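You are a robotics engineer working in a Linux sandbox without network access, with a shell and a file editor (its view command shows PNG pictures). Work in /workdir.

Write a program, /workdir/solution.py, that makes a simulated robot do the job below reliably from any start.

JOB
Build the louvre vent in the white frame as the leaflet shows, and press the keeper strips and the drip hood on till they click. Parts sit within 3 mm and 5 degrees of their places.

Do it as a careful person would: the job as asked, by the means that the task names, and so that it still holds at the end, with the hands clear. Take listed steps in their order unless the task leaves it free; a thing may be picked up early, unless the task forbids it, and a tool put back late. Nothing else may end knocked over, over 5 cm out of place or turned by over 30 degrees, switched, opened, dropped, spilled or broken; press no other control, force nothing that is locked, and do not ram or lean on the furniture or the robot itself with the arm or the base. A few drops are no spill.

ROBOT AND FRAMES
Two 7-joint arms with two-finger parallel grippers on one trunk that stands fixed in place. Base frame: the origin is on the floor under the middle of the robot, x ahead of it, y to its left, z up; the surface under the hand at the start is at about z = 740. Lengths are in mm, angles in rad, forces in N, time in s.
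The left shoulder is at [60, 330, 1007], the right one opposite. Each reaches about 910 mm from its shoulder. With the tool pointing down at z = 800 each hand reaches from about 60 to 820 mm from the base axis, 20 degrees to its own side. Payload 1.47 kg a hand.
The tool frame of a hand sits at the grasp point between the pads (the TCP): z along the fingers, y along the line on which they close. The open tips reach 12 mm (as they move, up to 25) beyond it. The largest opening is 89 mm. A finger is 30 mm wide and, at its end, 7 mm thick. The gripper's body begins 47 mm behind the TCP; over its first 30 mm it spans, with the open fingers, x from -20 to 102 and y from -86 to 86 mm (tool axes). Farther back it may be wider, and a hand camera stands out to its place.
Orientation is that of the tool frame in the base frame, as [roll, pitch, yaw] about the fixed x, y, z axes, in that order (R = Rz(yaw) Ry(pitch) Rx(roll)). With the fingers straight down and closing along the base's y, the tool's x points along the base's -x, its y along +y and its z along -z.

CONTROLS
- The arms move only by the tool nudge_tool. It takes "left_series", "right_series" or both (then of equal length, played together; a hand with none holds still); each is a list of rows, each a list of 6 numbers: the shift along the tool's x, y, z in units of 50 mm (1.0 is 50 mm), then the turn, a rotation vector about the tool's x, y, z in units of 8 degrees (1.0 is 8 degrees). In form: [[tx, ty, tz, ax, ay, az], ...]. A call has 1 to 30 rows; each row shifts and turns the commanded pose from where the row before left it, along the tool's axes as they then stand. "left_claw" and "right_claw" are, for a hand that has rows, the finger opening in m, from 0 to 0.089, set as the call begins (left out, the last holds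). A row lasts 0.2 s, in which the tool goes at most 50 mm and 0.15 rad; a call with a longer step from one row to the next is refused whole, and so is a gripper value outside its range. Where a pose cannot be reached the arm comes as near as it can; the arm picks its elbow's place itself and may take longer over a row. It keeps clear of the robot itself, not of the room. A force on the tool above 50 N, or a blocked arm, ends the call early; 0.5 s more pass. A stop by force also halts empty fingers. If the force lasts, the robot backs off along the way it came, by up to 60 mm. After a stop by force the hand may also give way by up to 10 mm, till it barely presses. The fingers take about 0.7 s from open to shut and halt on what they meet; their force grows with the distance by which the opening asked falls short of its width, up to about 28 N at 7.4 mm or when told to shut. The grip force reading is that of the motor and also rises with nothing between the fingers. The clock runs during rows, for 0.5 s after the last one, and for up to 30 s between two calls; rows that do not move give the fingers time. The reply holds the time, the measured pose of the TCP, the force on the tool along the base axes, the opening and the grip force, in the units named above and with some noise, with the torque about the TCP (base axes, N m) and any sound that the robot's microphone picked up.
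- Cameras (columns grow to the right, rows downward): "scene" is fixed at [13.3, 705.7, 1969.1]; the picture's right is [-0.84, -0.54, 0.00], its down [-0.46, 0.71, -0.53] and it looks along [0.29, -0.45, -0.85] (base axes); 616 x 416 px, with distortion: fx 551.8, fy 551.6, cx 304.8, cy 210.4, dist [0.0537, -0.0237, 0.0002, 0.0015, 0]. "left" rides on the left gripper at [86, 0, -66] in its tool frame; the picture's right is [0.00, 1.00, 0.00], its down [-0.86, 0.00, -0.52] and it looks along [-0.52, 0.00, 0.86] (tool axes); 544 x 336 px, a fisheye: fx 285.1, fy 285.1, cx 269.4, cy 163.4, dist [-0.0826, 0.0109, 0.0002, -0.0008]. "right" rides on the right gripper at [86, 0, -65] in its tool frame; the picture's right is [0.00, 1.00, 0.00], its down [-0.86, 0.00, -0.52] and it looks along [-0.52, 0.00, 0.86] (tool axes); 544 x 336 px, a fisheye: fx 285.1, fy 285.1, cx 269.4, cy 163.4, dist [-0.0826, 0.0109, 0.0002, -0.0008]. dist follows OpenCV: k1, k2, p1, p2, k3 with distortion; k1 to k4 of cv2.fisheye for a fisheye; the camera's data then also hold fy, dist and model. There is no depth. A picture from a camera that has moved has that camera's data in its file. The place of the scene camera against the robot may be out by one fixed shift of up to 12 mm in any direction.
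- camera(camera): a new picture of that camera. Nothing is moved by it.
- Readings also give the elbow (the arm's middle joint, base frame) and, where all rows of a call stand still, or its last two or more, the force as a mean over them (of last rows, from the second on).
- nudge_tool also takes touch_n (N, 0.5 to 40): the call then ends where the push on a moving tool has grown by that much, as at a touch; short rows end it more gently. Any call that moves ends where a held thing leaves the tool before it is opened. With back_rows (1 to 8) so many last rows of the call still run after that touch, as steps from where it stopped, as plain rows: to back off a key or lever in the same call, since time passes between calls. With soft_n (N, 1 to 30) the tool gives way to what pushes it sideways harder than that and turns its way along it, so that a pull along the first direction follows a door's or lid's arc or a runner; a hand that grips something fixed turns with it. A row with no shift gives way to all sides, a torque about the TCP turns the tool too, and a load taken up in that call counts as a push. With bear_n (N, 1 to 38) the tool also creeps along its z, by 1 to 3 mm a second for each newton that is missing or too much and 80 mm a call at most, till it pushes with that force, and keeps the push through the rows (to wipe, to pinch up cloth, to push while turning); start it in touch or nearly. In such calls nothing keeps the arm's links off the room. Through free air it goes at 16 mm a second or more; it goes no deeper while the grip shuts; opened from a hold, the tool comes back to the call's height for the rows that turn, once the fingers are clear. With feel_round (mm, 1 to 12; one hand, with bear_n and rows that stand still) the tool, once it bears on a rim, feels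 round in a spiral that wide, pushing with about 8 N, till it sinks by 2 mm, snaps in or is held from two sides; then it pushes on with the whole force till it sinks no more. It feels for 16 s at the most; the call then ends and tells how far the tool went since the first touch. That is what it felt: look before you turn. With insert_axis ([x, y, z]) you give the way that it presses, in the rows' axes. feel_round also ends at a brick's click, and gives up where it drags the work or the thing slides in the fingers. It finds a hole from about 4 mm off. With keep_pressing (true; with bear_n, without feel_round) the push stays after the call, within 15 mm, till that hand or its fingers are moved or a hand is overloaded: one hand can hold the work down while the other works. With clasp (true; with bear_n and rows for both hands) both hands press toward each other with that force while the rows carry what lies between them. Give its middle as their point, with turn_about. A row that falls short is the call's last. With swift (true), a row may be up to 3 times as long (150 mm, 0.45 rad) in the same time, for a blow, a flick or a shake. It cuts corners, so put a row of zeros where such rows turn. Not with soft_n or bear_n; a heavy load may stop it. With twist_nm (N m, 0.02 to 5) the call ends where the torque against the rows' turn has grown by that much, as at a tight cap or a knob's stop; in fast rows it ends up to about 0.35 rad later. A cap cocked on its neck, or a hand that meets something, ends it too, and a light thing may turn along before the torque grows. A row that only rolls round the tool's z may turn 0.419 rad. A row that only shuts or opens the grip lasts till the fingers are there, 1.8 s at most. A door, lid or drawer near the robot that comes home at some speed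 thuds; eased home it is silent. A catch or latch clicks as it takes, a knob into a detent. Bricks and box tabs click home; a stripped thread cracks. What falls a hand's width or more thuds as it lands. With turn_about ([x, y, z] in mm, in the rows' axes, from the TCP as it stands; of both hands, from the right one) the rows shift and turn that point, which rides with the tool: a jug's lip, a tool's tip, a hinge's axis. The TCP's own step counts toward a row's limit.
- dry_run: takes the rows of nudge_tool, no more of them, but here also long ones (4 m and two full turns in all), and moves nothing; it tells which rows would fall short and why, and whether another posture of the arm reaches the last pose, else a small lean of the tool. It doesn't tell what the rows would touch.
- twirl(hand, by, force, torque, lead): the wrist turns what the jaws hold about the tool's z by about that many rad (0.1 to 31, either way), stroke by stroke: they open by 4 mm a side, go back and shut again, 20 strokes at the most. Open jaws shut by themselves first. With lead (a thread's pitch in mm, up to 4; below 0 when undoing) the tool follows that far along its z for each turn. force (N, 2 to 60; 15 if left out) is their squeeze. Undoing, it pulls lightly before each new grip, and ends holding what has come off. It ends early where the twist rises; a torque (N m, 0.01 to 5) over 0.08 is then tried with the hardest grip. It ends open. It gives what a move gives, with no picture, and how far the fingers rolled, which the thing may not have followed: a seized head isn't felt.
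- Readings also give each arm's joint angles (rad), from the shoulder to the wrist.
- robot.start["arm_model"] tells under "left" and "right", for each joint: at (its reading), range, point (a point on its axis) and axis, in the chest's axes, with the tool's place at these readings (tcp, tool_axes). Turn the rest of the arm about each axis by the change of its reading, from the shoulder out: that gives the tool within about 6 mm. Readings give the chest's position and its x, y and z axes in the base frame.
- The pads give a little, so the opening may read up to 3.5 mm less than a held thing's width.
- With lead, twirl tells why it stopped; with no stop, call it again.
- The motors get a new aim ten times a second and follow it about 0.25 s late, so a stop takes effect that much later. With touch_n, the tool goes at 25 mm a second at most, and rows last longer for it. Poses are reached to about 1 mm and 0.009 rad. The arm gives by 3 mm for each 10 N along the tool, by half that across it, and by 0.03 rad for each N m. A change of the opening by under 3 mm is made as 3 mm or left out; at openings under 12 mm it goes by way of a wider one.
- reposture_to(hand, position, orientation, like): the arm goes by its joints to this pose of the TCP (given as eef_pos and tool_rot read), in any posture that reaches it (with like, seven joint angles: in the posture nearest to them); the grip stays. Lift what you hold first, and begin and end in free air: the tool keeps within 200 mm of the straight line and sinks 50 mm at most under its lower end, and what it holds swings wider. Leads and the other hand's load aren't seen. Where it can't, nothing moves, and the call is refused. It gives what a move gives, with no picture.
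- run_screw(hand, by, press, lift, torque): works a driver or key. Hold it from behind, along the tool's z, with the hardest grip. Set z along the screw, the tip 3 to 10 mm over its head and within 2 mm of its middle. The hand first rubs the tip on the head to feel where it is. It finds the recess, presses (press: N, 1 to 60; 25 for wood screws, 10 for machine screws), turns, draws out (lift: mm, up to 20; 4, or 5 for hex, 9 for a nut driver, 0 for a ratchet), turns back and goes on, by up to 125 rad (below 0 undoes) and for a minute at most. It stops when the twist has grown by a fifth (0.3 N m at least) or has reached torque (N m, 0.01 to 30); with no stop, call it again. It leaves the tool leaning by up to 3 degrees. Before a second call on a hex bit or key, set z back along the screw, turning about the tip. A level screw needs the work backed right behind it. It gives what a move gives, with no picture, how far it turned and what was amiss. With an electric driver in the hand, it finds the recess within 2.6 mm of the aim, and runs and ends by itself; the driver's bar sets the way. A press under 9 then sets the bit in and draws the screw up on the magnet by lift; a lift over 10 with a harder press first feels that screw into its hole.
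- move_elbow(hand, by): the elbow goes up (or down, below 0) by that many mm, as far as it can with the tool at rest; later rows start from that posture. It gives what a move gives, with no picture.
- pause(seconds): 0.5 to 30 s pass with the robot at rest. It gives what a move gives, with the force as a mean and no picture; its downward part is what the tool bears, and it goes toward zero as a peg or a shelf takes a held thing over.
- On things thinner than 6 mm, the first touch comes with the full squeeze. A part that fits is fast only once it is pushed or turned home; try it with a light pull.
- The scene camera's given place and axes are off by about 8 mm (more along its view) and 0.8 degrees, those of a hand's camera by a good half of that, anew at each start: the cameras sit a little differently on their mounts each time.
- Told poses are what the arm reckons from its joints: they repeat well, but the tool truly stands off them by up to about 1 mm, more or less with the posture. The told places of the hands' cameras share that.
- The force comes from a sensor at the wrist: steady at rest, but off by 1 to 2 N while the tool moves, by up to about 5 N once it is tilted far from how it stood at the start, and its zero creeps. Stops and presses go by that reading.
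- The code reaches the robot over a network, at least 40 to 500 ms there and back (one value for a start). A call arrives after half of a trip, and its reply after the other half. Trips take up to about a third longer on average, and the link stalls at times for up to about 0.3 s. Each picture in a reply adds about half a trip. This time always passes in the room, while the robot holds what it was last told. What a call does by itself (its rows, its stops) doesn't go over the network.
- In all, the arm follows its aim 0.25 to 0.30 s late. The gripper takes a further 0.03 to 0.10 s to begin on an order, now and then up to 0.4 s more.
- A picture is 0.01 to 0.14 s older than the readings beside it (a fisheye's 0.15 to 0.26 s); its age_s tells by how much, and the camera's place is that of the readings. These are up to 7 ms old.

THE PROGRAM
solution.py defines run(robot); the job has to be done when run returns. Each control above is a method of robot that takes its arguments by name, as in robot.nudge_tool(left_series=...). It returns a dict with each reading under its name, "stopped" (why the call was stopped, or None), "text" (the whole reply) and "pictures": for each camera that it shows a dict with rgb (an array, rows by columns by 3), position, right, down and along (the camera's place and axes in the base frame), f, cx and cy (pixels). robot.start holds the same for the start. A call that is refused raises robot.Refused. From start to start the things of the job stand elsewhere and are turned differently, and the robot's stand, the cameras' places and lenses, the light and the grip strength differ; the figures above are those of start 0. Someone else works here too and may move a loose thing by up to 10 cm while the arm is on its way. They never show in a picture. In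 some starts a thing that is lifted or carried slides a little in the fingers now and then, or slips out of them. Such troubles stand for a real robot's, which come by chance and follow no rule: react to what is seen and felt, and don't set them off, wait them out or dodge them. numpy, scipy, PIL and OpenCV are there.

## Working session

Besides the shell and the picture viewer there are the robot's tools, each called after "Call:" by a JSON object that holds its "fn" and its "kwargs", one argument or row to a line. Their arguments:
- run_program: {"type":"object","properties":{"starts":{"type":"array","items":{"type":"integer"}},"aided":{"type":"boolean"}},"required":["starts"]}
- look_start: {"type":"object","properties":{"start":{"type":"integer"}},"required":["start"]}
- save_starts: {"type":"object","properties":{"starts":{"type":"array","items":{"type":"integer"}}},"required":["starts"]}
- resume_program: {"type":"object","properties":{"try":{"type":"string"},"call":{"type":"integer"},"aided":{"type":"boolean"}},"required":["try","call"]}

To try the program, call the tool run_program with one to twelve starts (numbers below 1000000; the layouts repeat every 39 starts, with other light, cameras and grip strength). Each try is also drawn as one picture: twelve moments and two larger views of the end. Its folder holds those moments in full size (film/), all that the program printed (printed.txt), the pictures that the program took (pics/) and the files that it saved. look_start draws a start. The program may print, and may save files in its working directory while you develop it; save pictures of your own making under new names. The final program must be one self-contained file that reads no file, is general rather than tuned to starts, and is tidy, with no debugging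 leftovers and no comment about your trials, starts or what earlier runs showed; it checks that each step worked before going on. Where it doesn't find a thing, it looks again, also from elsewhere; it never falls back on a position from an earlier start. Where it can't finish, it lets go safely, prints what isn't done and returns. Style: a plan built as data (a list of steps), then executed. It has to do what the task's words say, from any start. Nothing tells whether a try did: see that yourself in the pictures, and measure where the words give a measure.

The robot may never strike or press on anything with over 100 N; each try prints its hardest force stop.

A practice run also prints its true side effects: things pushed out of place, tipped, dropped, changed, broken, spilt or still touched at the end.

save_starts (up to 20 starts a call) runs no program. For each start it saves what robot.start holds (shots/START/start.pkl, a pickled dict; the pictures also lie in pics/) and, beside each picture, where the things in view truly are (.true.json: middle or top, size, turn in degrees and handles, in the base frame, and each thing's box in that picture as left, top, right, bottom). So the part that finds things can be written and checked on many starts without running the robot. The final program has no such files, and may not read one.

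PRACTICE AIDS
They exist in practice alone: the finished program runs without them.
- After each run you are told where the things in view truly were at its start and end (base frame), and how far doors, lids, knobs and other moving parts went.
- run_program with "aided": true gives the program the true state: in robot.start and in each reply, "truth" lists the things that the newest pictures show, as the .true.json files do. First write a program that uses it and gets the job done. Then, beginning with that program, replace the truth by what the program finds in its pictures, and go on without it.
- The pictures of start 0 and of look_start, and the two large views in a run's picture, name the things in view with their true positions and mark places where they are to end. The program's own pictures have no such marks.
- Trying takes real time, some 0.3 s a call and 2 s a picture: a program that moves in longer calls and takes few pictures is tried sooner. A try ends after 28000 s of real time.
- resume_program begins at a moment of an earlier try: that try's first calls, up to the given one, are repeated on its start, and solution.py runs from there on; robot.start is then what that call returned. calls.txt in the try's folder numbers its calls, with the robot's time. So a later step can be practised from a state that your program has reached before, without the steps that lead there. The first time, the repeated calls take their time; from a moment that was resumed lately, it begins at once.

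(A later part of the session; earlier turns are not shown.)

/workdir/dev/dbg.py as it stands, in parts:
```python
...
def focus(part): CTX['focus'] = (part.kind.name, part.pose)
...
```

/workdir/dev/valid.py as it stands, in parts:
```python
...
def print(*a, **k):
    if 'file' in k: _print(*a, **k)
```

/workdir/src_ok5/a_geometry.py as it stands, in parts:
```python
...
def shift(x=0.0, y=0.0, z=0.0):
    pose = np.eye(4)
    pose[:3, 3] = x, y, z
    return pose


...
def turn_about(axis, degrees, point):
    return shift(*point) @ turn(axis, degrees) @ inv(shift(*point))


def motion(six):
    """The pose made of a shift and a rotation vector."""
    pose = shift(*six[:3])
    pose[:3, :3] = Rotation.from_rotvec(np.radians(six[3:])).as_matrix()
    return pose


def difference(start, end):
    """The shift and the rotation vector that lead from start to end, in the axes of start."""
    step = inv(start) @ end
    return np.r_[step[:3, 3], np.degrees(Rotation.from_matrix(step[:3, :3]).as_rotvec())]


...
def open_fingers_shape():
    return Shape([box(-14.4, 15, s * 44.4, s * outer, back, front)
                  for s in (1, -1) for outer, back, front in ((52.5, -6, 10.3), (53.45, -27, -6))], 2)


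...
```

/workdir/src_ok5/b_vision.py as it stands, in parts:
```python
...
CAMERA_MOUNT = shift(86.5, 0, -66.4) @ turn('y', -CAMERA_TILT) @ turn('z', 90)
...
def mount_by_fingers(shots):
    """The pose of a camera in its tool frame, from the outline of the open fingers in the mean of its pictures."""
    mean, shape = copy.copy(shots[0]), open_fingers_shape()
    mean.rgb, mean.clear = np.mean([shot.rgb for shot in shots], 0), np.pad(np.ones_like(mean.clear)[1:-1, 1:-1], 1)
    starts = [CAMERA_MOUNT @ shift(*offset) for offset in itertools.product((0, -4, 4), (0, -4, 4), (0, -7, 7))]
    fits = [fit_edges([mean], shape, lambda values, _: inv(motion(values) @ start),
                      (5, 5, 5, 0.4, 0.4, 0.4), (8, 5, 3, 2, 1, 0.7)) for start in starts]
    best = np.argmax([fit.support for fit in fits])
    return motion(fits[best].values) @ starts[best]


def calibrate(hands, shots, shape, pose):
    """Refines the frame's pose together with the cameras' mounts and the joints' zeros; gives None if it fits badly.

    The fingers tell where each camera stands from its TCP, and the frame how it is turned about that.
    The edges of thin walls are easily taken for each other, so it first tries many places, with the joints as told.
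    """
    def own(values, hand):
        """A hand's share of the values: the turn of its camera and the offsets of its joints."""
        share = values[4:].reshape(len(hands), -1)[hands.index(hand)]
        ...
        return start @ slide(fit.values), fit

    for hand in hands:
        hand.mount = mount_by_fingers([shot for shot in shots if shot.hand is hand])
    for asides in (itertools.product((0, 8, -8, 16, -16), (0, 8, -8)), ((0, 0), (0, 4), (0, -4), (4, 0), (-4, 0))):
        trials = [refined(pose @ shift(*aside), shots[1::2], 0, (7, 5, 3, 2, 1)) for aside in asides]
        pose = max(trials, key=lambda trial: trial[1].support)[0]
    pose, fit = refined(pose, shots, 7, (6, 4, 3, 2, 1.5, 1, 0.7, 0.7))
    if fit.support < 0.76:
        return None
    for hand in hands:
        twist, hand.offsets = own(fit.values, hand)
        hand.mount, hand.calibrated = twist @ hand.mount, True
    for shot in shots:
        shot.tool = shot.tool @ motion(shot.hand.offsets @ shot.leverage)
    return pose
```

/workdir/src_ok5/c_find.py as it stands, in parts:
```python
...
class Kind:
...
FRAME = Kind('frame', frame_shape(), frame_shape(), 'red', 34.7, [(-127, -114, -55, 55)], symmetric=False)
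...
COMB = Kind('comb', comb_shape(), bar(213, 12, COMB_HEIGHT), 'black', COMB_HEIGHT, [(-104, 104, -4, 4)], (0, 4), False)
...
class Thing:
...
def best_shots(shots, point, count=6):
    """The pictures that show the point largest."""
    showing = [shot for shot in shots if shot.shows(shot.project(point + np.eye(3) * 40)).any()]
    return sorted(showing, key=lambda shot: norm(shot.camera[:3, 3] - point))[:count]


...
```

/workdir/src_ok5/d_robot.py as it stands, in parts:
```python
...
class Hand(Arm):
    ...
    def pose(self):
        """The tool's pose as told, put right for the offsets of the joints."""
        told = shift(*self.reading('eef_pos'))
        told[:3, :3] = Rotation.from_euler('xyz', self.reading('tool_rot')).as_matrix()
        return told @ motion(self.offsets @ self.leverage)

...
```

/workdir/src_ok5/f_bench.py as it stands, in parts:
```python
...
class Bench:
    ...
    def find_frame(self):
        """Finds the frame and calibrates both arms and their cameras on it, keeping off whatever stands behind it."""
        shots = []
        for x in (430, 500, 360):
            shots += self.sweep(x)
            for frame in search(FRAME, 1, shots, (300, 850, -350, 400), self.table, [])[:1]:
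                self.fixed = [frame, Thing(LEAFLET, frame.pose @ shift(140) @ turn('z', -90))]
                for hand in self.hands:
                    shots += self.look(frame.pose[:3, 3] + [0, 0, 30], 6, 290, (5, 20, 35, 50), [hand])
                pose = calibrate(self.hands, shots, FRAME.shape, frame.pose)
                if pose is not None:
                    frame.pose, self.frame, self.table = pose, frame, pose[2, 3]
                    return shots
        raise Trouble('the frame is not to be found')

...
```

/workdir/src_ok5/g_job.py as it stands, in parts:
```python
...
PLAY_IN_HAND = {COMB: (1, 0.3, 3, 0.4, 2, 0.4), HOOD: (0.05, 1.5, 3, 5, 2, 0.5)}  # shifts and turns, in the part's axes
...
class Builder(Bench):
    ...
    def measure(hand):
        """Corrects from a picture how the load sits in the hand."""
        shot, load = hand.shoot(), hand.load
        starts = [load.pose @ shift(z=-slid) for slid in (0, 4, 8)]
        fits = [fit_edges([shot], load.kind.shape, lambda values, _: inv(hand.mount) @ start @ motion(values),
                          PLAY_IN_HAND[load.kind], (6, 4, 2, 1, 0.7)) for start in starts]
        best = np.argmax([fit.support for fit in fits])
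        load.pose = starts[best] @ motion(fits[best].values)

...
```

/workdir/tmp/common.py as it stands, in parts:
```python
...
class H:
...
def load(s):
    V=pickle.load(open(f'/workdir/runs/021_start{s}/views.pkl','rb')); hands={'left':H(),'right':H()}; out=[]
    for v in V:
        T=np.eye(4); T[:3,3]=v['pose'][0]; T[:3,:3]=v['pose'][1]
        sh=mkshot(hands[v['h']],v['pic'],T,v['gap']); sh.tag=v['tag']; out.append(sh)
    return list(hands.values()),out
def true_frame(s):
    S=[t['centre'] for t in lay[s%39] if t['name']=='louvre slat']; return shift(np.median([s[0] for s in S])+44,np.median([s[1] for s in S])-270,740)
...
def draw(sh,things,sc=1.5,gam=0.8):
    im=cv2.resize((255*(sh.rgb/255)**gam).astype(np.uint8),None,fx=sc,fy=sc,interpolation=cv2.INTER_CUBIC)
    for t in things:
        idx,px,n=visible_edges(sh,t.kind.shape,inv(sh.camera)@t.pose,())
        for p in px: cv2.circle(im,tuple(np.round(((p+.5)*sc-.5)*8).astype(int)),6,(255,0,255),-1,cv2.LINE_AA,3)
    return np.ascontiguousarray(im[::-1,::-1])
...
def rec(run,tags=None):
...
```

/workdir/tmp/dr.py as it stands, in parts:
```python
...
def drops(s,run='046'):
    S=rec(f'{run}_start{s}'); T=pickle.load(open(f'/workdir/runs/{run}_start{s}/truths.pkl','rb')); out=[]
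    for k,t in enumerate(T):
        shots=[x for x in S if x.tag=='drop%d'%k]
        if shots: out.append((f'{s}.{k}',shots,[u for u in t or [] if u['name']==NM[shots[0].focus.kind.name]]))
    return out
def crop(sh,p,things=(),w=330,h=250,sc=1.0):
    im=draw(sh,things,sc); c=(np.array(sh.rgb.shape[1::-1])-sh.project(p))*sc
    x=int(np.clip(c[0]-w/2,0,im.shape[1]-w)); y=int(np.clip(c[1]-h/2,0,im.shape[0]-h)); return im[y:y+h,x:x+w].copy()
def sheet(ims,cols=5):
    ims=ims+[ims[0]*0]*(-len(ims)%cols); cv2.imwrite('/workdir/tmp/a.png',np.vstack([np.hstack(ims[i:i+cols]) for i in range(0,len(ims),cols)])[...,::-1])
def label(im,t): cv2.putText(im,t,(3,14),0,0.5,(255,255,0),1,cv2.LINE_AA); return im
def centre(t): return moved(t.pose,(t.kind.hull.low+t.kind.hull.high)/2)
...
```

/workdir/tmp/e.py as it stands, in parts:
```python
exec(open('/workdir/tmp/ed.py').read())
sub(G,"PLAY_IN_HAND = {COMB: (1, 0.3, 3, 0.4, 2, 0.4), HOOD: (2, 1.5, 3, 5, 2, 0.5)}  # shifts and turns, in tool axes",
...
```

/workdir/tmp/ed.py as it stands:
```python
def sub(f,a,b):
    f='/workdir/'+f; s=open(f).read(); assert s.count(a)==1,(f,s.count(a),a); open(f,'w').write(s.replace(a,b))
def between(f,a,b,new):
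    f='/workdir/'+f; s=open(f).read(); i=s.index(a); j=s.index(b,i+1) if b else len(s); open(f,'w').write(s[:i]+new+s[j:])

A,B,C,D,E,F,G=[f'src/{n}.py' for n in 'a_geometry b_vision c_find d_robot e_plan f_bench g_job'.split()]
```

View /workdir/tmp/a.png

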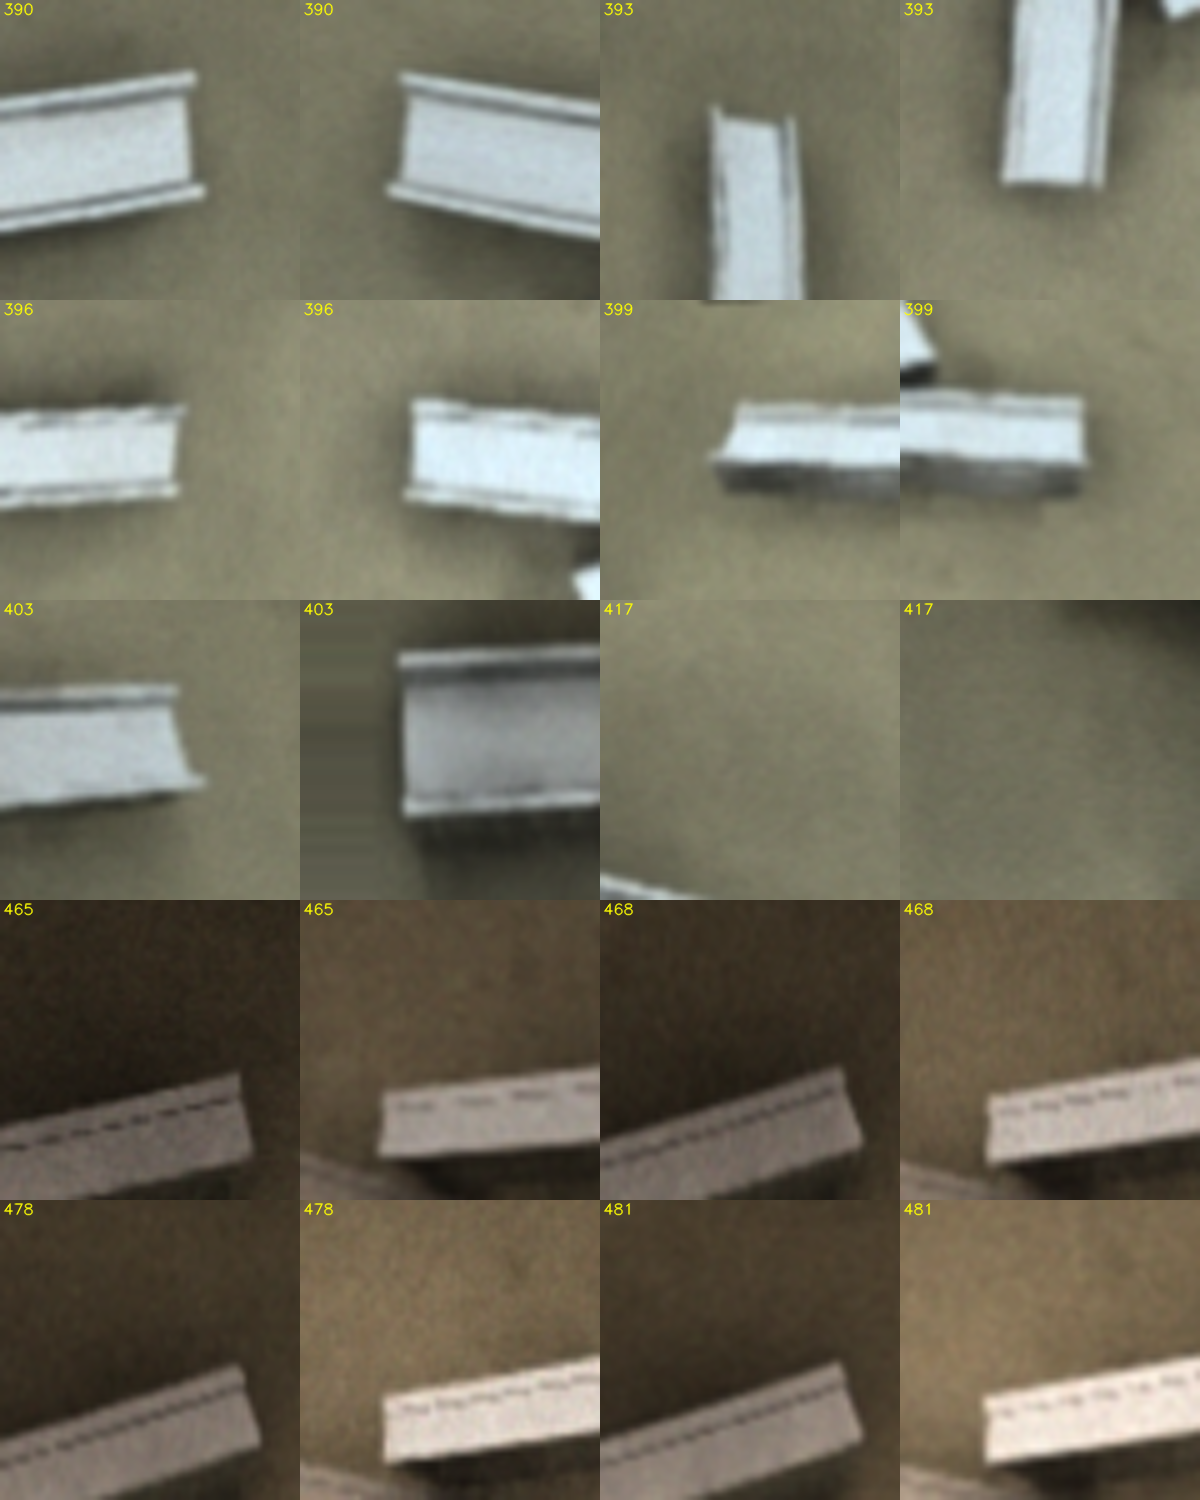

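```bash
cd /workdir; cat tmp/c2.py; cat tmp/cl.py; grep -h "calibrate" runs/04[3-7]_*/log.txt | sed 's/.*sup \[//; s/\].*//' | awk '{print $NF}' | sort | tr '\n' ' '
```

```text
exec(open('/workdir/tmp/common.py').read())
import re
_fit=fit_edges; FITS=[]
def fit_edges(*a,**k):
    r=_fit(*a,**k); FITS.append(r); return r
rng=np.random.default_rng(int(os.environ.get('SEED',0)))
for run in sys.argv[1:]:
    s=int(run.split('start')[1]); shots=[x for x in rec(run) if not x.hand.calibrated]
    hands={'right':H(),'left':H()}
    for x in shots: x.hand=hands[x.hand.side]
    l=[l for l in open(f'/workdir/runs/{run}/log.txt') if 'search frame' in l][0]
    x,y,z,a=map(float,re.search(r'\((\S+) (\S+) (\S+)\|(\S+?)\)',l).groups())
    P=shift(x,y,z)@turn('z',a); T=true_frame(s)@shift(1)
    if 'SEED' in os.environ: P=T@slide(rng.uniform(-1,1,4)*[20,13,0,4])
    t=time.time(); Q=calibrate(list(hands.values()),shots,FRAME.shape,P)
    print(run,difference(T,P)[[0,1,5]].round(0),'->',Q is not None and difference(T,Q)[[0,1,2,5]],'sup %.2f'%FITS[-1].support,np.sort([f.support for f in FITS[-21:-6]])[::-1][[0,1,3,6,14]],'off %.2f'%abs(FITS[-1].values[4:].reshape(2,10)[:,3:]).max(),'%.0fs'%(time.time()-t),flush=True)
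exec(open('/workdir/tmp/common.py').read())
for d in sorted(glob.glob(f'/workdir/runs/{sys.argv[1]}_start*')):
    s=int(d.split('start')[1]); L=open(d+'/log.txt').read().split('\n')
    print(s,true_frame(s)[:2,3]+[1,0],*[l[4:].replace('calibrate','').replace('search frame','')[:150 if 'calib' in l else 40] for l in L if 'calibrate' in l or 'search frame' in l])
0.76 0.78 0.78 0.84 0.85 0.85 0.86 0.86 0.86 0.86 0.87 0.87 0.87 0.87 0.87 0.88 0.88 0.88 0.89 0.89 0.89 0.9 0.9 0.9 0.9 0.9 0.91 0.91 0.91 0.91 0.91 0.91 0.92 
```

```bash
cd /workdir; export OMP_NUM_THREADS=1 OPENBLAS_NUM_THREADS=1; cat > tmp/c6.py <<'E'
exec(open('/workdir/tmp/dr.py').read())
run=sys.argv[1]
s=int(run.split('start')[1]); shots=[x for x in rec(run) if not x.hand.calibrated]
hands={'right':H(),'left':H()}
for x in shots: x.hand=hands[x.hand.side]; x.side=[k for k in hands if hands[k] is x.hand][0]
_fit=fit_edges; FITS=[]
def fit_edges(*a,**k):
    r=_fit(*a,**k); FITS.append(r); return r
ims=[]
for k,h in hands.items():
    mine=[x for x in shots if x.hand is h]
    m=mount_by_fingers(mine); print(k,len(mine),difference(CAMERA_MOUNT,m),np.sort([f.support for f in FITS[-27:]])[::-1][:12]); h.mount=m
    print(np.array([np.r_[f.support,f.values] for f in sorted(FITS[-27:],key=lambda f:-f.support)[:3]]))
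    mean=copy.copy(mine[0]); mean.rgb=np.mean([x.rgb for x in mine],0); mean.tool=np.eye(4); mean.clear=mean.clear*0+1
    ims.append(draw(mean,[Thing(Kind('',open_fingers_shape(),None,'',0,[]),np.eye(4))],2.3,0.5)[:450])
sheet(ims,1)
t=time.time(); T=true_frame(s)@shift(1); Q=calibrate(list(hands.values()),shots,FRAME.shape,T)
print(Q is not None and difference(T,Q),FITS[-1].support,FITS[-1].values[4:].reshape(2,10))
for x in shots: print(x.side,x.n,'%.2f'%_fit([x],FRAME.shape,lambda v,s_:inv(s_.camera)@Q,[1],(1,)).support,end=' | ')
E
python3 tmp/c6.py 047_start163
```

```text
right 10 [ 2.3   5.75 11.92 -0.07  1.06  1.71] [0.54 0.52 0.48 0.45 0.41 0.41 0.41 0.41 0.4  0.4  0.39 0.38]
[[ 0.54 -4.06 -1.02  3.32 -1.79 -0.07  0.92]
 [ 0.52 -4.12  0.59  3.45  1.86  0.09 -0.87]
 [ 0.48 -7.64 -0.71  2.94  1.98 -0.31 -1.03]]
left 10 [ 0.69 -0.39  3.26 -0.03 -0.01  0.25] [0.77 0.77 0.77 0.77 0.77 0.77 0.77 0.77 0.77 0.77 0.77 0.49]
[[ 0.77  5.66  0.51 -0.97 -0.12 -0.03  0.22]
 [ 0.77 -4.79 -3.52  0.9  -0.12 -0.03  0.22]
 [ 0.77 -1.2   4.48 -5.11 -0.12 -0.03  0.22]]
[-0.94 -1.88 -0.34  0.    0.   -0.26] 0.76103145 [[ 1.65 -0.28 -0.77 -0.12  0.18 -0.06 -0.07  0.02  0.24 -0.  ]
 [ 0.08 -0.14  0.2   0.09  0.08  0.06 -0.09  0.03  0.02 -0.  ]]
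right 4 0.49 | right 7 0.65 | right 10 0.66 | right 13 0.62 | left 17 0.88 | left 20 0.81 | left 23 0.84 | left 26 0.87 | right 30 0.63 | right 33 0.71 | right 36 0.61 | right 39 0.62 | right 42 0.65 | right 45 0.69 | left 49 0.90 | left 52 0.89 | left 55 0.92 | left 58 0.88 | left 61 0.91 | left 64 0.83 | 
```

View /workdir/tmp/a.png

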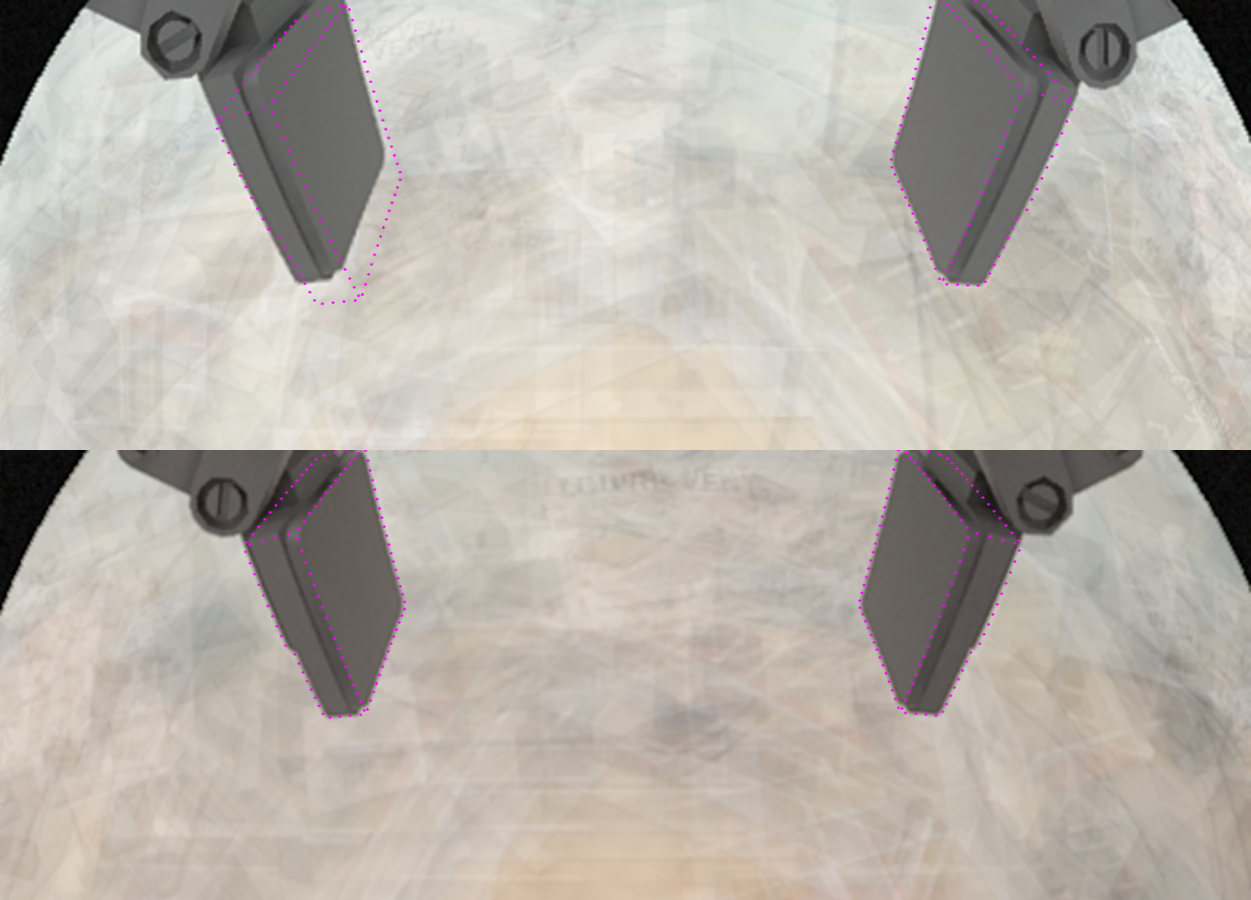

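```bash
cd /workdir; export OMP_NUM_THREADS=1 OPENBLAS_NUM_THREADS=1; python3 - <<'E'
exec(open('/workdir/tmp/ed.py').read())
sub(B,"""    starts = [CAMERA_MOUNT @ shift(*offset) for offset in itertools.product((0, -4, 4), (0, -4, 4), (0, -7, 7))]
""","""    starts = [CAMERA_MOUNT @ shift(*offset) for offset in (np.indices((5, 5, 7)).reshape(3, -1).T - [2, 2, 3]) * [4, 4, 6]]
""")
E
cat > tmp/c7.py <<'E'
exec(open('/workdir/tmp/dr.py').read())
_fit=fit_edges; FITS=[]
def fit_edges(*a,**k):
    r=_fit(*a,**k); FITS.append(r); return r
for run in sys.argv[1:]:
    run=run.split('/')[-1]
    shots=[x for x in rec(run) if not x.hand.calibrated]
    out=[]
    for k in ('right','left'):
        mine=[x for x in shots if x.hand.side==k]; t=time.time()
        m=mount_by_fingers(mine); su=np.array([f.support for f in FITS[-175:]]); out.append(f'{difference(CAMERA_MOUNT,m).round(1)} {su.max():.2f} n{(su>su.max()-0.02).sum()} {time.time()-t:.0f}s')
    print(run,*out,flush=True)
E
(python3 tmp/c7.py runs/047_* > tmp/o1 & python3 tmp/c7.py runs/045_* > tmp/o2; wait); cat tmp/o1 tmp/o2
```

```text
047_start158 [-1.6  2.6  2.8 -0.5  0.2 -0.1] 0.71 n16 4s [-1.9 -3.5  3.1  0.3 -0.1 -0.3] 0.76 n24 4s
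047_start163 [ 1.7  4.1 15.9 -0.3 -0.  -0.1] 0.79 n10 3s [ 0.7 -0.4  3.3 -0.  -0.   0.2] 0.77 n16 4s
047_start166 [-2.6  1.2  0.3 -0.   0.1  0.1] 0.74 n13 4s [ 2.1  3.2 -2.3  0.   0.8  0.3] 0.76 n16 4s
047_start167 [ 0.9 -1.1  0.9  0.5  0.2 -0.2] 0.74 n21 4s [ 6.9 -3.1  1.   0.2  0.3 -0.1] 0.70 n13 4s
047_start169 [-2.   1.9 -2.8  0.  -0.  -0.3] 0.72 n19 4s [ 2.3  2.4 -9.8  0.2  0.5  0.7] 0.72 n22 4s
047_start170 [-0.2  2.2  0.6 -0.6  0.2 -0. ] 0.72 n13 4s [-2.7 -1.1  9.1  0.   0.3  0.3] 0.78 n17 4s
047_start171 [-4.2  1.6  4.5  0.3  0.3  0.4] 0.71 n18 4s [ 1.4  3.9 -0.7 -0.   0.4 -0. ] 0.68 n18 4s
047_start174 [-0.2 -1.6  3.2 -0.1  0.1  0.3] 0.75 n21 4s [-0.1  0.8  3.7 -0.2  0.4 -0.2] 0.78 n13 4s
047_start175 [-1.8  3.8 -0.9 -0.  -0.1  0.1] 0.78 n12 4s [-5.  -2.9 -1.8  0.1  0.1  0.1] 0.69 n24 3s
047_start188 [ 1.3 -3.6 -3.4  0.3 -0.2 -0.2] 0.82 n11 4s [-0.5 -0.4 -1.   0.1 -0.3 -0.1] 0.77 n14 3s
047_start190 [ 6.  -1.  -2.8 -0.1  0.3  0.1] 0.67 n15 4s [ 0.9  0.8  6.1 -0.3  0.1  0.1] 0.79 n11 4s
047_start194 [ 4.   2.5 -5.   0.   0.2  0. ] 0.80 n11 4s [-0.4  0.8 -5.6 -0.   0.5 -0.3] 0.70 n22 4s
045_start119 [-4.2  2.8  9.3 -0.4  0.   0.2] 0.74 n17 4s [ 3.1 -1.9 -6.  -0.   0.2 -0.2] 0.72 n16 4s
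045_start122 [-3.5 -0.7 -4.   0.1 -0.  -0.5] 0.75 n18 3s [-0.6 -0.6  4.2 -0.2  0.3  0.1] 0.80 n13 4s
045_start124 [ 0.7  2.7 -4.1 -0.2  0.3  0.3] 0.76 n14 4s [ 4.3  2.5 12.4 -0.2 -0.2 -0.3] 0.68 n19 4s
045_start127 [ 4.4 -4.  -1.4 -0.2  0.4 -0. ] 0.72 n18 4s [ 2.4 -0.9 -1.5  0.3  0.3  0. ] 0.75 n20 3s
045_start129 [ 0.3 -1.6  2.2 -0.3  0.  -0.2] 0.72 n20 4s [-0.8 -2.3  0.2  0.1  0.3  0.3] 0.76 n23 4s
045_start132 [ 2.6 -3.5  1.7  0.   0.4  0.4] 0.81 n14 4s [-0.8  2.8 -6.7  0.2  0.  -0.4] 0.77 n19 4s
045_start134 [  1.8   2.7 -11.7   0.2   0.8  -0.1] 0.84 n18 3s [ 1.5  4.6  5.4 -0.6 -0.1 -0.6] 0.76 n9 3s
045_start135 [-1.4 -0.8 -5.8  0.1  0.   0.5] 0.80 n13 3s [ -4.1  -0.5 -11.    0.2   0.1   0.2] 0.74 n17 4s
045_start136 [-0.4  2.6 -2.2 -0.3 -0.3 -0.2] 0.70 n14 3s [-0.6 -1.1 -2.8  0.3  0.7  0. ] 0.75 n23 4s
045_start149 [ 1.5  0.2  4.1 -0.2  0.2  0.5] 0.78 n15 4s [ 3.8 -2.9 -1.   0.2  0.3 -0.3] 0.74 n17 3s
045_start151 [-0.2 -3.7  0.8  0.5  0.2  0. ] 0.85 n13 3s [ 0.9  0.9  4.7 -0.2  0.  -0. ] 0.75 n20 3s
045_start155 [ 0.4 -0.3  0.4 -0.1 -0.1 -0.2] 0.76 n15 3s [ 1.2 -0.4  6.7 -0.2 -0.  -0.3] 0.77 n14 3s
```

```bash
cd /workdir; sed -n 18,80p runs/047_start194/log.txt | cut -c1-170; cat > tmp/x.py <<'E'
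exec(open('tmp/dr.py').read())
S=[s for s in rec('047_start194') if 140<=s.n<=260]
print([(s.n,s.tag) for s in S])
ims=[label(draw(s,[Thing(s.load.kind,s.tool@s.load.pose)] if s.load else [],1.15),f'{s.n} {s.tag}') for s in S if s.tag=='measure']
sheet(ims[:2]+ims[-2:],2)
E
python3 tmp/x.py
```

```text
111   stroke 0 N short 0.3 [ 0.  0. 17.]
111 == stand a comb along the left wall t 222.7
111  plan (631.0 -126.6 743.7|-0.1) left grasp(-3 0 57|lean -15 0|yaw -0) lean 0 1.0s
116  confirm True [-0.17  0.18  0.    0.  ] sup [0.64 0.64 0.64 0.27 0.26 0.26 0.28] 0.63 332
123  picked gap 12.1 grip 28.0
126  measure load [1.57 0.02 0.37 0.04 0.34 0.06] sup [0.76 0.76 0.77] gap 12.1
131    at [ 0.55  0.48 42.49] F [ 0.1  0.  -0.1] M [10.  0. 10.]
133    at [ 0.85 -0.23 22.41] F [ 2.4 -0.1  0.4] M [ 10. -30.  10.]
135    at [ 0.68 -0.1   1.16] F [0.8 0.  3.8] M [-10. 330.   0.]
135  lead_in -> None [ 0.68 -0.1   1.16] F [0.6 0.3 3.3]
143   stroke 0 N short 0.3 [ 2.   0.  46.9]
143 == stand a comb along the right wall t 274.8
143  plan (631.0 -178.4 743.7|-0.2) right grasp(0 0 54|lean 0 -0|yaw -0) lean 0 0.7s
149  confirm True [-0.14  0.15  0.    0.  ] sup [0.81 0.81 0.81 0.29 0.27 0.33 0.29] 0.80 320
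156  picked gap 12.1 grip 27.5
159  measure load [-2.35  0.07 -2.9  -0.08  3.49 -0.12] sup [0.6  0.66 0.66] gap 12.1
166    at [ 0.63  0.16 42.27] F [-0.9 -0.2  2.5] M [   0. -150.   20.]
169    at [ 0.48  0.46 36.37] F [ 0.2 -0.1  0.6] M [ 30. -50.   0.]
169  lead_in -> -49.95909349756169 [ 0.48  0.46 36.37] F [0. 0. 0.]
173  measure load [-2.02  0.11  0.74 -0.15  2.61 -0.17] sup [0.63 0.6  0.55] gap 12.1
178    at [ 0.45  0.13 41.72] F [ 0.2 -0.1  0. ] M [20. 20. 10.]
181    at [ 0.96  0.33 40.23] F [-0.1 -0.   0.8] M [ 10. -30.  10.]
181  lead_in -> -29.986352132145203 [ 0.96  0.33 40.23] F [-0.3 -0.1  0.3]
185  measure load [-2.13  0.09  0.35 -0.15  2.45 -0.18] sup [0.57 0.57 0.51] gap 12.1
190    at [ 0.24 -0.17 42.23] F [-0.2 -0.2  0.3] M [ 20. -20.  10.]
193    at [ 0.89  0.33 40.03] F [-0.2 -0.1  1.5] M [-20.  90.  10.]
193  lead_in -> 89.97267643844584 [ 0.89  0.33 40.03] F [-0.2 -0.1  0.9]
197  measure load [-1.99  0.15 -0.39 -0.21  1.81 -0.26] sup [0.61 0.61 0.59] gap 12.1
202    at [ 0.02  0.28 42.1 ] F [-0.1  0.2 -0.2] M [-20. -10. -10.]
205    at [ 0.11  0.87 39.1 ] F [-0.2 -0.   0.6] M [  0. -30. -20.]
205  lead_in -> -29.99997217415544 [ 0.11  0.87 39.1 ] F [-0.4 -0.1  0.3]
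209  measure load [-2.48  0.13 -1.06 -0.23  1.9  -0.37] sup [0.6  0.62 0.54] gap 12.1
214    at [ 0.42 -0.34 42.61] F [ 0.2 -0.1  0.1] M [20. 30.  0.]
217    at [ 0.71 -0.14 38.61] F [-0.3 -0.1  0.9] M [ 10. -30.   0.]
217  lead_in -> -29.986352132145203 [ 0.71 -0.14 38.61] F [-0.4  0.   0.5]
221  measure load [-2.72  0.08 -0.77 -0.19  2.39 -0.29] sup [0.66 0.66 0.58] gap 12.1
226    at [ 0.08  0.3  41.89] F [-0.4 -0.   0.1] M [-70. -50.  50.]
229    at [-0.33  0.44 38.89] F [-0.4 -0.7  1. ] M [-90.  -0.  50.]
229  lead_in -> -0.12258037809213769 [-0.33  0.44 38.89] F [-0.3  0.1  0.4]
231    TROUBLE in build_in the comb does not go in
234     STOP stopped in row 30 (right hand): the held thing left the tool; the commanded pose is now the measured one
234    TROUBLE in descend the right hand was stopped: stopped in row 30 (right hand): the held thing left the tool; the commanded pose is now the measured one
235 == stand a comb along the right wall t 399.8
235  plan (630.8 -178.3 743.7|-0.2) right grasp(0 0 54|lean 0 -0|yaw -0) lean 0 0.8s
240  confirm True [ 3.79 -0.65  0.    0.05] sup [0.82 0.82 0.82 0.28 0.27 0.31 0.28] 0.46 320
247  picked gap 12.1 grip 27.9
250  measure load [ 0.98  0.05  0.8   0.02  0.24 -0.14] sup [0.77 0.81 0.43] gap 12.1
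255    at [ 1.04  0.07 42.44] F [ 2.7 -0.3  0.5] M [-20. -70.  30.]
257    at [ 1.21  0.17 22.85] F [ 0.6 -0.2  0. ] M [-10. -30.  20.]
260    at [ 1.23 -0.45  2.05] F [ 2.7 -0.8  2.1] M [-10. 140. -20.]
260  lead_in -> None [ 1.23 -0.45  2.05] F [ 2.5 -0.8  1.6]
268   stroke 0 N short 0.2 [ 2.   0.  46.9]
268 == slide slat 1 into its slots t 449.7
268  plan (561.1 304.6 744.7|89.8) left grasp(0 0 43|lean 0 -0|yaw -0) lean 0 0.9s
274  confirm True [-0.2  0.1  0.   0. ] sup [0.8  0.47 0.47 0.36 0.4  0.43 0.71] 0.78 106
281  picked gap 2.9 grip 25.3
288    at [-0.24  0.55  0.75] F [ 0.   -0.28 -0.05] M [30. -6. -8.]
288  lead_in -> None [-0.24  0.55  0.75] F [ 0.1  0.2 -0.6]
296   stroke 0 N short 0.1 [ 0.  0. 38.]
296 == slide slat 2 into its slots t 498.6
296  plan (591.1 304.7 744.7|89.8) left grasp(0 0 43|lean 0 -0|yaw -0) lean 0 0.8s
301  confirm True [ 3.03 -0.83  0.    1.33] sup [0.63 0.45 0.4  0.35 0.39 0.67 0.63] 0.65 106
308  picked gap 2.9 grip 24.8
[(149, 'look_over'), (159, 'measure'), (173, 'measure'), (185, 'measure'), (197, 'measure'), (209, 'measure'), (221, 'measure'), (240, 'look_over'), (250, 'measure')]
```

View /workdir/tmp/a.png

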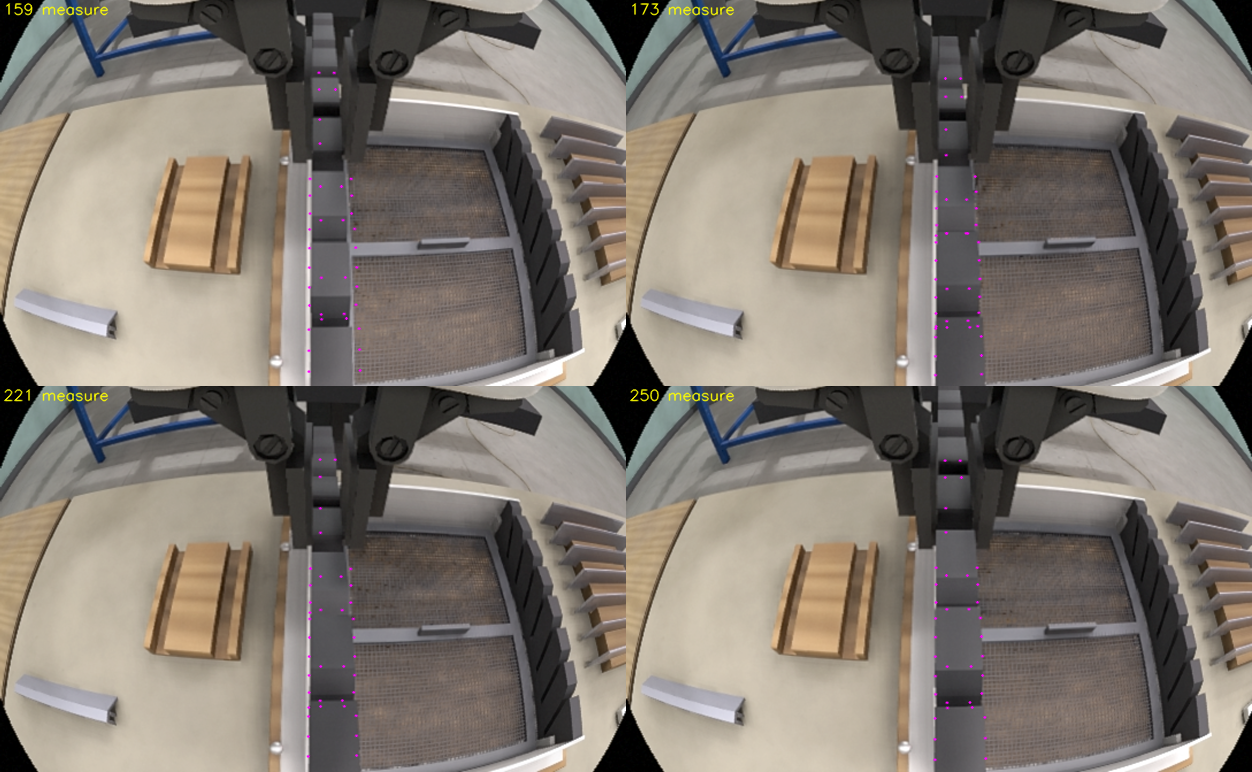

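```bash
cd /workdir; export OMP_NUM_THREADS=1 OPENBLAS_NUM_THREADS=1; cat > tmp/x.py <<'E'
exec(open('tmp/dr.py').read())
exec([l for l in open('src/g_job.py') if l.startswith('PLAY_IN_HAND')][0])
for run in ('047_start194','047_start174'):
  for s in rec(run,['measure']):
    if s.load.kind is not COMB or s.n>200 and s.n<240: continue
    if s.n in (173,185,197): s.load=first
    else: first=s.load
    R=[]
    for a,z,p in itertools.product((0,5,-5,10,-10),(0,4,8,12),(0,5,-5)):
        st=s.load.pose@shift(a,0,-z)@turn_about('y',p,(0,0,40))
        f=fit_edges([s],COMB.shape,lambda v,_:inv(s.hand.mount)@st@motion(v),PLAY_IN_HAND[COMB],(6,4,2,1,0.7)); R.append((f.support,f.count,(a,z,p),difference(s.load.pose,st@motion(f.values)).round(1)))
    R.sort(key=lambda r:-r[0]); print(run,s.n)
    for r in R[:4]: print('   %.2f'%r[0],*r[1:])
E
python3 tmp/x.py
```

```text
047_start194 126
   0.79 48 (0, 0, -5) [ 1.8 -0.   0.1  0.  -1.9  0.1]
   0.79 48 (0, 4, -5) [ 1.7 -0.   0.   0.  -1.8  0.1]
   0.77 48 (0, 8, -5) [ 1.7 -0.  -0.   0.  -1.8  0.1]
   0.77 54 (0, 8, 0) [1.2 0.  1.  0.  0.4 0.1]
047_start194 159
   0.89 53 (5, 12, 5) [  0.8   0.  -14.7  -0.    0.7  -0.1]
   0.86 53 (0, 12, 0) [  0.1   0.  -15.5  -0.   -0.1  -0.1]
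   0.81 52 (0, 12, -5) [  3.4   0.  -13.1  -0.1  -1.7  -0.1]
   0.81 58 (0, 12, 5) [ -0.8   0.  -15.6  -0.    1.7   0. ]
047_start194 173
   0.84 54 (5, 12, -5) [  8.3  -0.  -15.    0.   -9.5  -0. ]
   0.76 40 (-10, 0, 0) [-10.1   0.   -3.   -0.    0.6  -0. ]
   0.72 41 (-5, 0, 5) [-9.2  0.1 -2.3 -0.1  0.4 -0.1]
   0.72 42 (-10, 4, 5) [-12.9   0.1  -4.3  -0.2   2.1  -0.2]
047_start194 185
   0.78 53 (5, 12, -5) [  8.4  -0.  -15.2   0.  -10.   -0. ]
   0.71 39 (-10, 4, -5) [-7.1  0.  -4.4 -0.1 -2.6 -0.1]
   0.69 38 (-10, 8, -5) [-7.1  0.  -8.4 -0.1 -4.9 -0.1]
   0.68 45 (-5, 12, -5) [ -2.2  -0.1 -13.2   0.1  -8.4   0.1]
047_start194 197
   0.81 54 (5, 12, -5) [  8.7   0.  -15.4  -0.  -10.6  -0.1]
   0.76 39 (-10, 8, -5) [-7.1  0.  -9.2 -0.1 -5.4 -0.1]
   0.75 39 (-10, 8, 0) [-8.7  0.1 -9.9 -0.1 -4.6 -0.1]
   0.75 39 (-10, 12, -5) [-7.2  0.1 -9.4 -0.1 -5.4 -0.1]
047_start194 250
   0.81 38 (0, 4, 0) [ 1.   0.1  1.2  0.   0.3 -0.1]
   0.77 38 (0, 0, 0) [ 0.5  0.   0.7  0.  -0.6 -0.1]
   0.77 38 (-5, 4, -5) [ 0.2  0.   0.5  0.  -0.5 -0.1]
   0.72 38 (0, 0, -5) [ 1.4 -0.   0.9  0.  -1.3 -0.1]
047_start174 138
   0.85 46 (-5, 8, -5) [ 0.4 -0.  -5.4 -0.  -0.1  0. ]
   0.85 46 (0, 4, 0) [ 0.4 -0.  -5.3 -0.  -0.1  0. ]
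   0.85 46 (0, 8, 0) [ 0.4 -0.  -5.4 -0.  -0.1  0. ]
   0.85 46 (0, 8, -5) [ 1.  -0.  -5.1 -0.  -0.4  0. ]
047_start174 170
   0.85 41 (-5, 4, -5) [ 0.4  0.1  0.9 -0.1 -0.2  0. ]
   0.82 38 (0, 0, 5) [ 0.7  0.   1.9 -0.   1.   0.1]
   0.82 38 (0, 4, 5) [ 0.7  0.   1.8 -0.   0.9  0.1]
   0.82 41 (0, 0, 0) [ 0.6  0.1  1.  -0.1 -0.2  0. ]
```

```bash
cd /workdir; export OMP_NUM_THREADS=1 OPENBLAS_NUM_THREADS=1; python3 - <<'E'
exec(open('/workdir/tmp/ed.py').read())
sub(G,"for slid in (0, 4, 8)]","for slid in (0, 4, 8, 12, 16)]")
sub(B,"""    if fit.support < 0.76:
        return None""","""    if fit.support < least_support:
        return None""")
sub(B,"def calibrate(hands, shots, shape, pose):","def calibrate(hands, shots, shape, pose, least_support):")
sub(F,"for x in (430, 500, 360):","for x, least_support in ((430, 0.8), (500, 0.77), (360, 0.72)):")
sub(F,"FRAME.shape, frame.pose)","FRAME.shape, frame.pose, least_support)")
E
cat > tmp/x.py <<'E'
exec(open('tmp/dr.py').read())
ims=[]
for s in map(int,sys.argv[1:]):
    for name,shots,tr in drops(s):
        k=shots[0].focus.kind; others=shots[0].fixed+shots[0].loose
        tr=[u for u in tr if all(norm(centre(o)-u['centre'])>5 for o in others)]
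        c=min(tr,key=lambda u:norm(shots[0].focus.pose[:2,3]-u['centre'][:2])) if tr else None
        p=np.array(c['centre']) if c else shots[0].focus.pose[:3,3]
        ims.append(label(crop(best_shots(shots,p)[0] if best_shots(shots,p) else shots[0],p,w=216,h=200),f"{name} {k.name[:4]} {len(shots)} "+(f"z{p[2]-740:.0f} t{c['tilt']:.0f}" if c else '')))
sheet(ims,7)
print(tr)
E
python3 tmp/x.py 3 4 9 21 22 26
```

```text
[{'name': 'drip hood', 'centre': [401.0, -397.0, 747.0], 'size': [148.0, 25.0, 15.0], 'yaw': -29.0, 'tilt': 0, 'foot_top_z': [740.0, 755.0]}]
```

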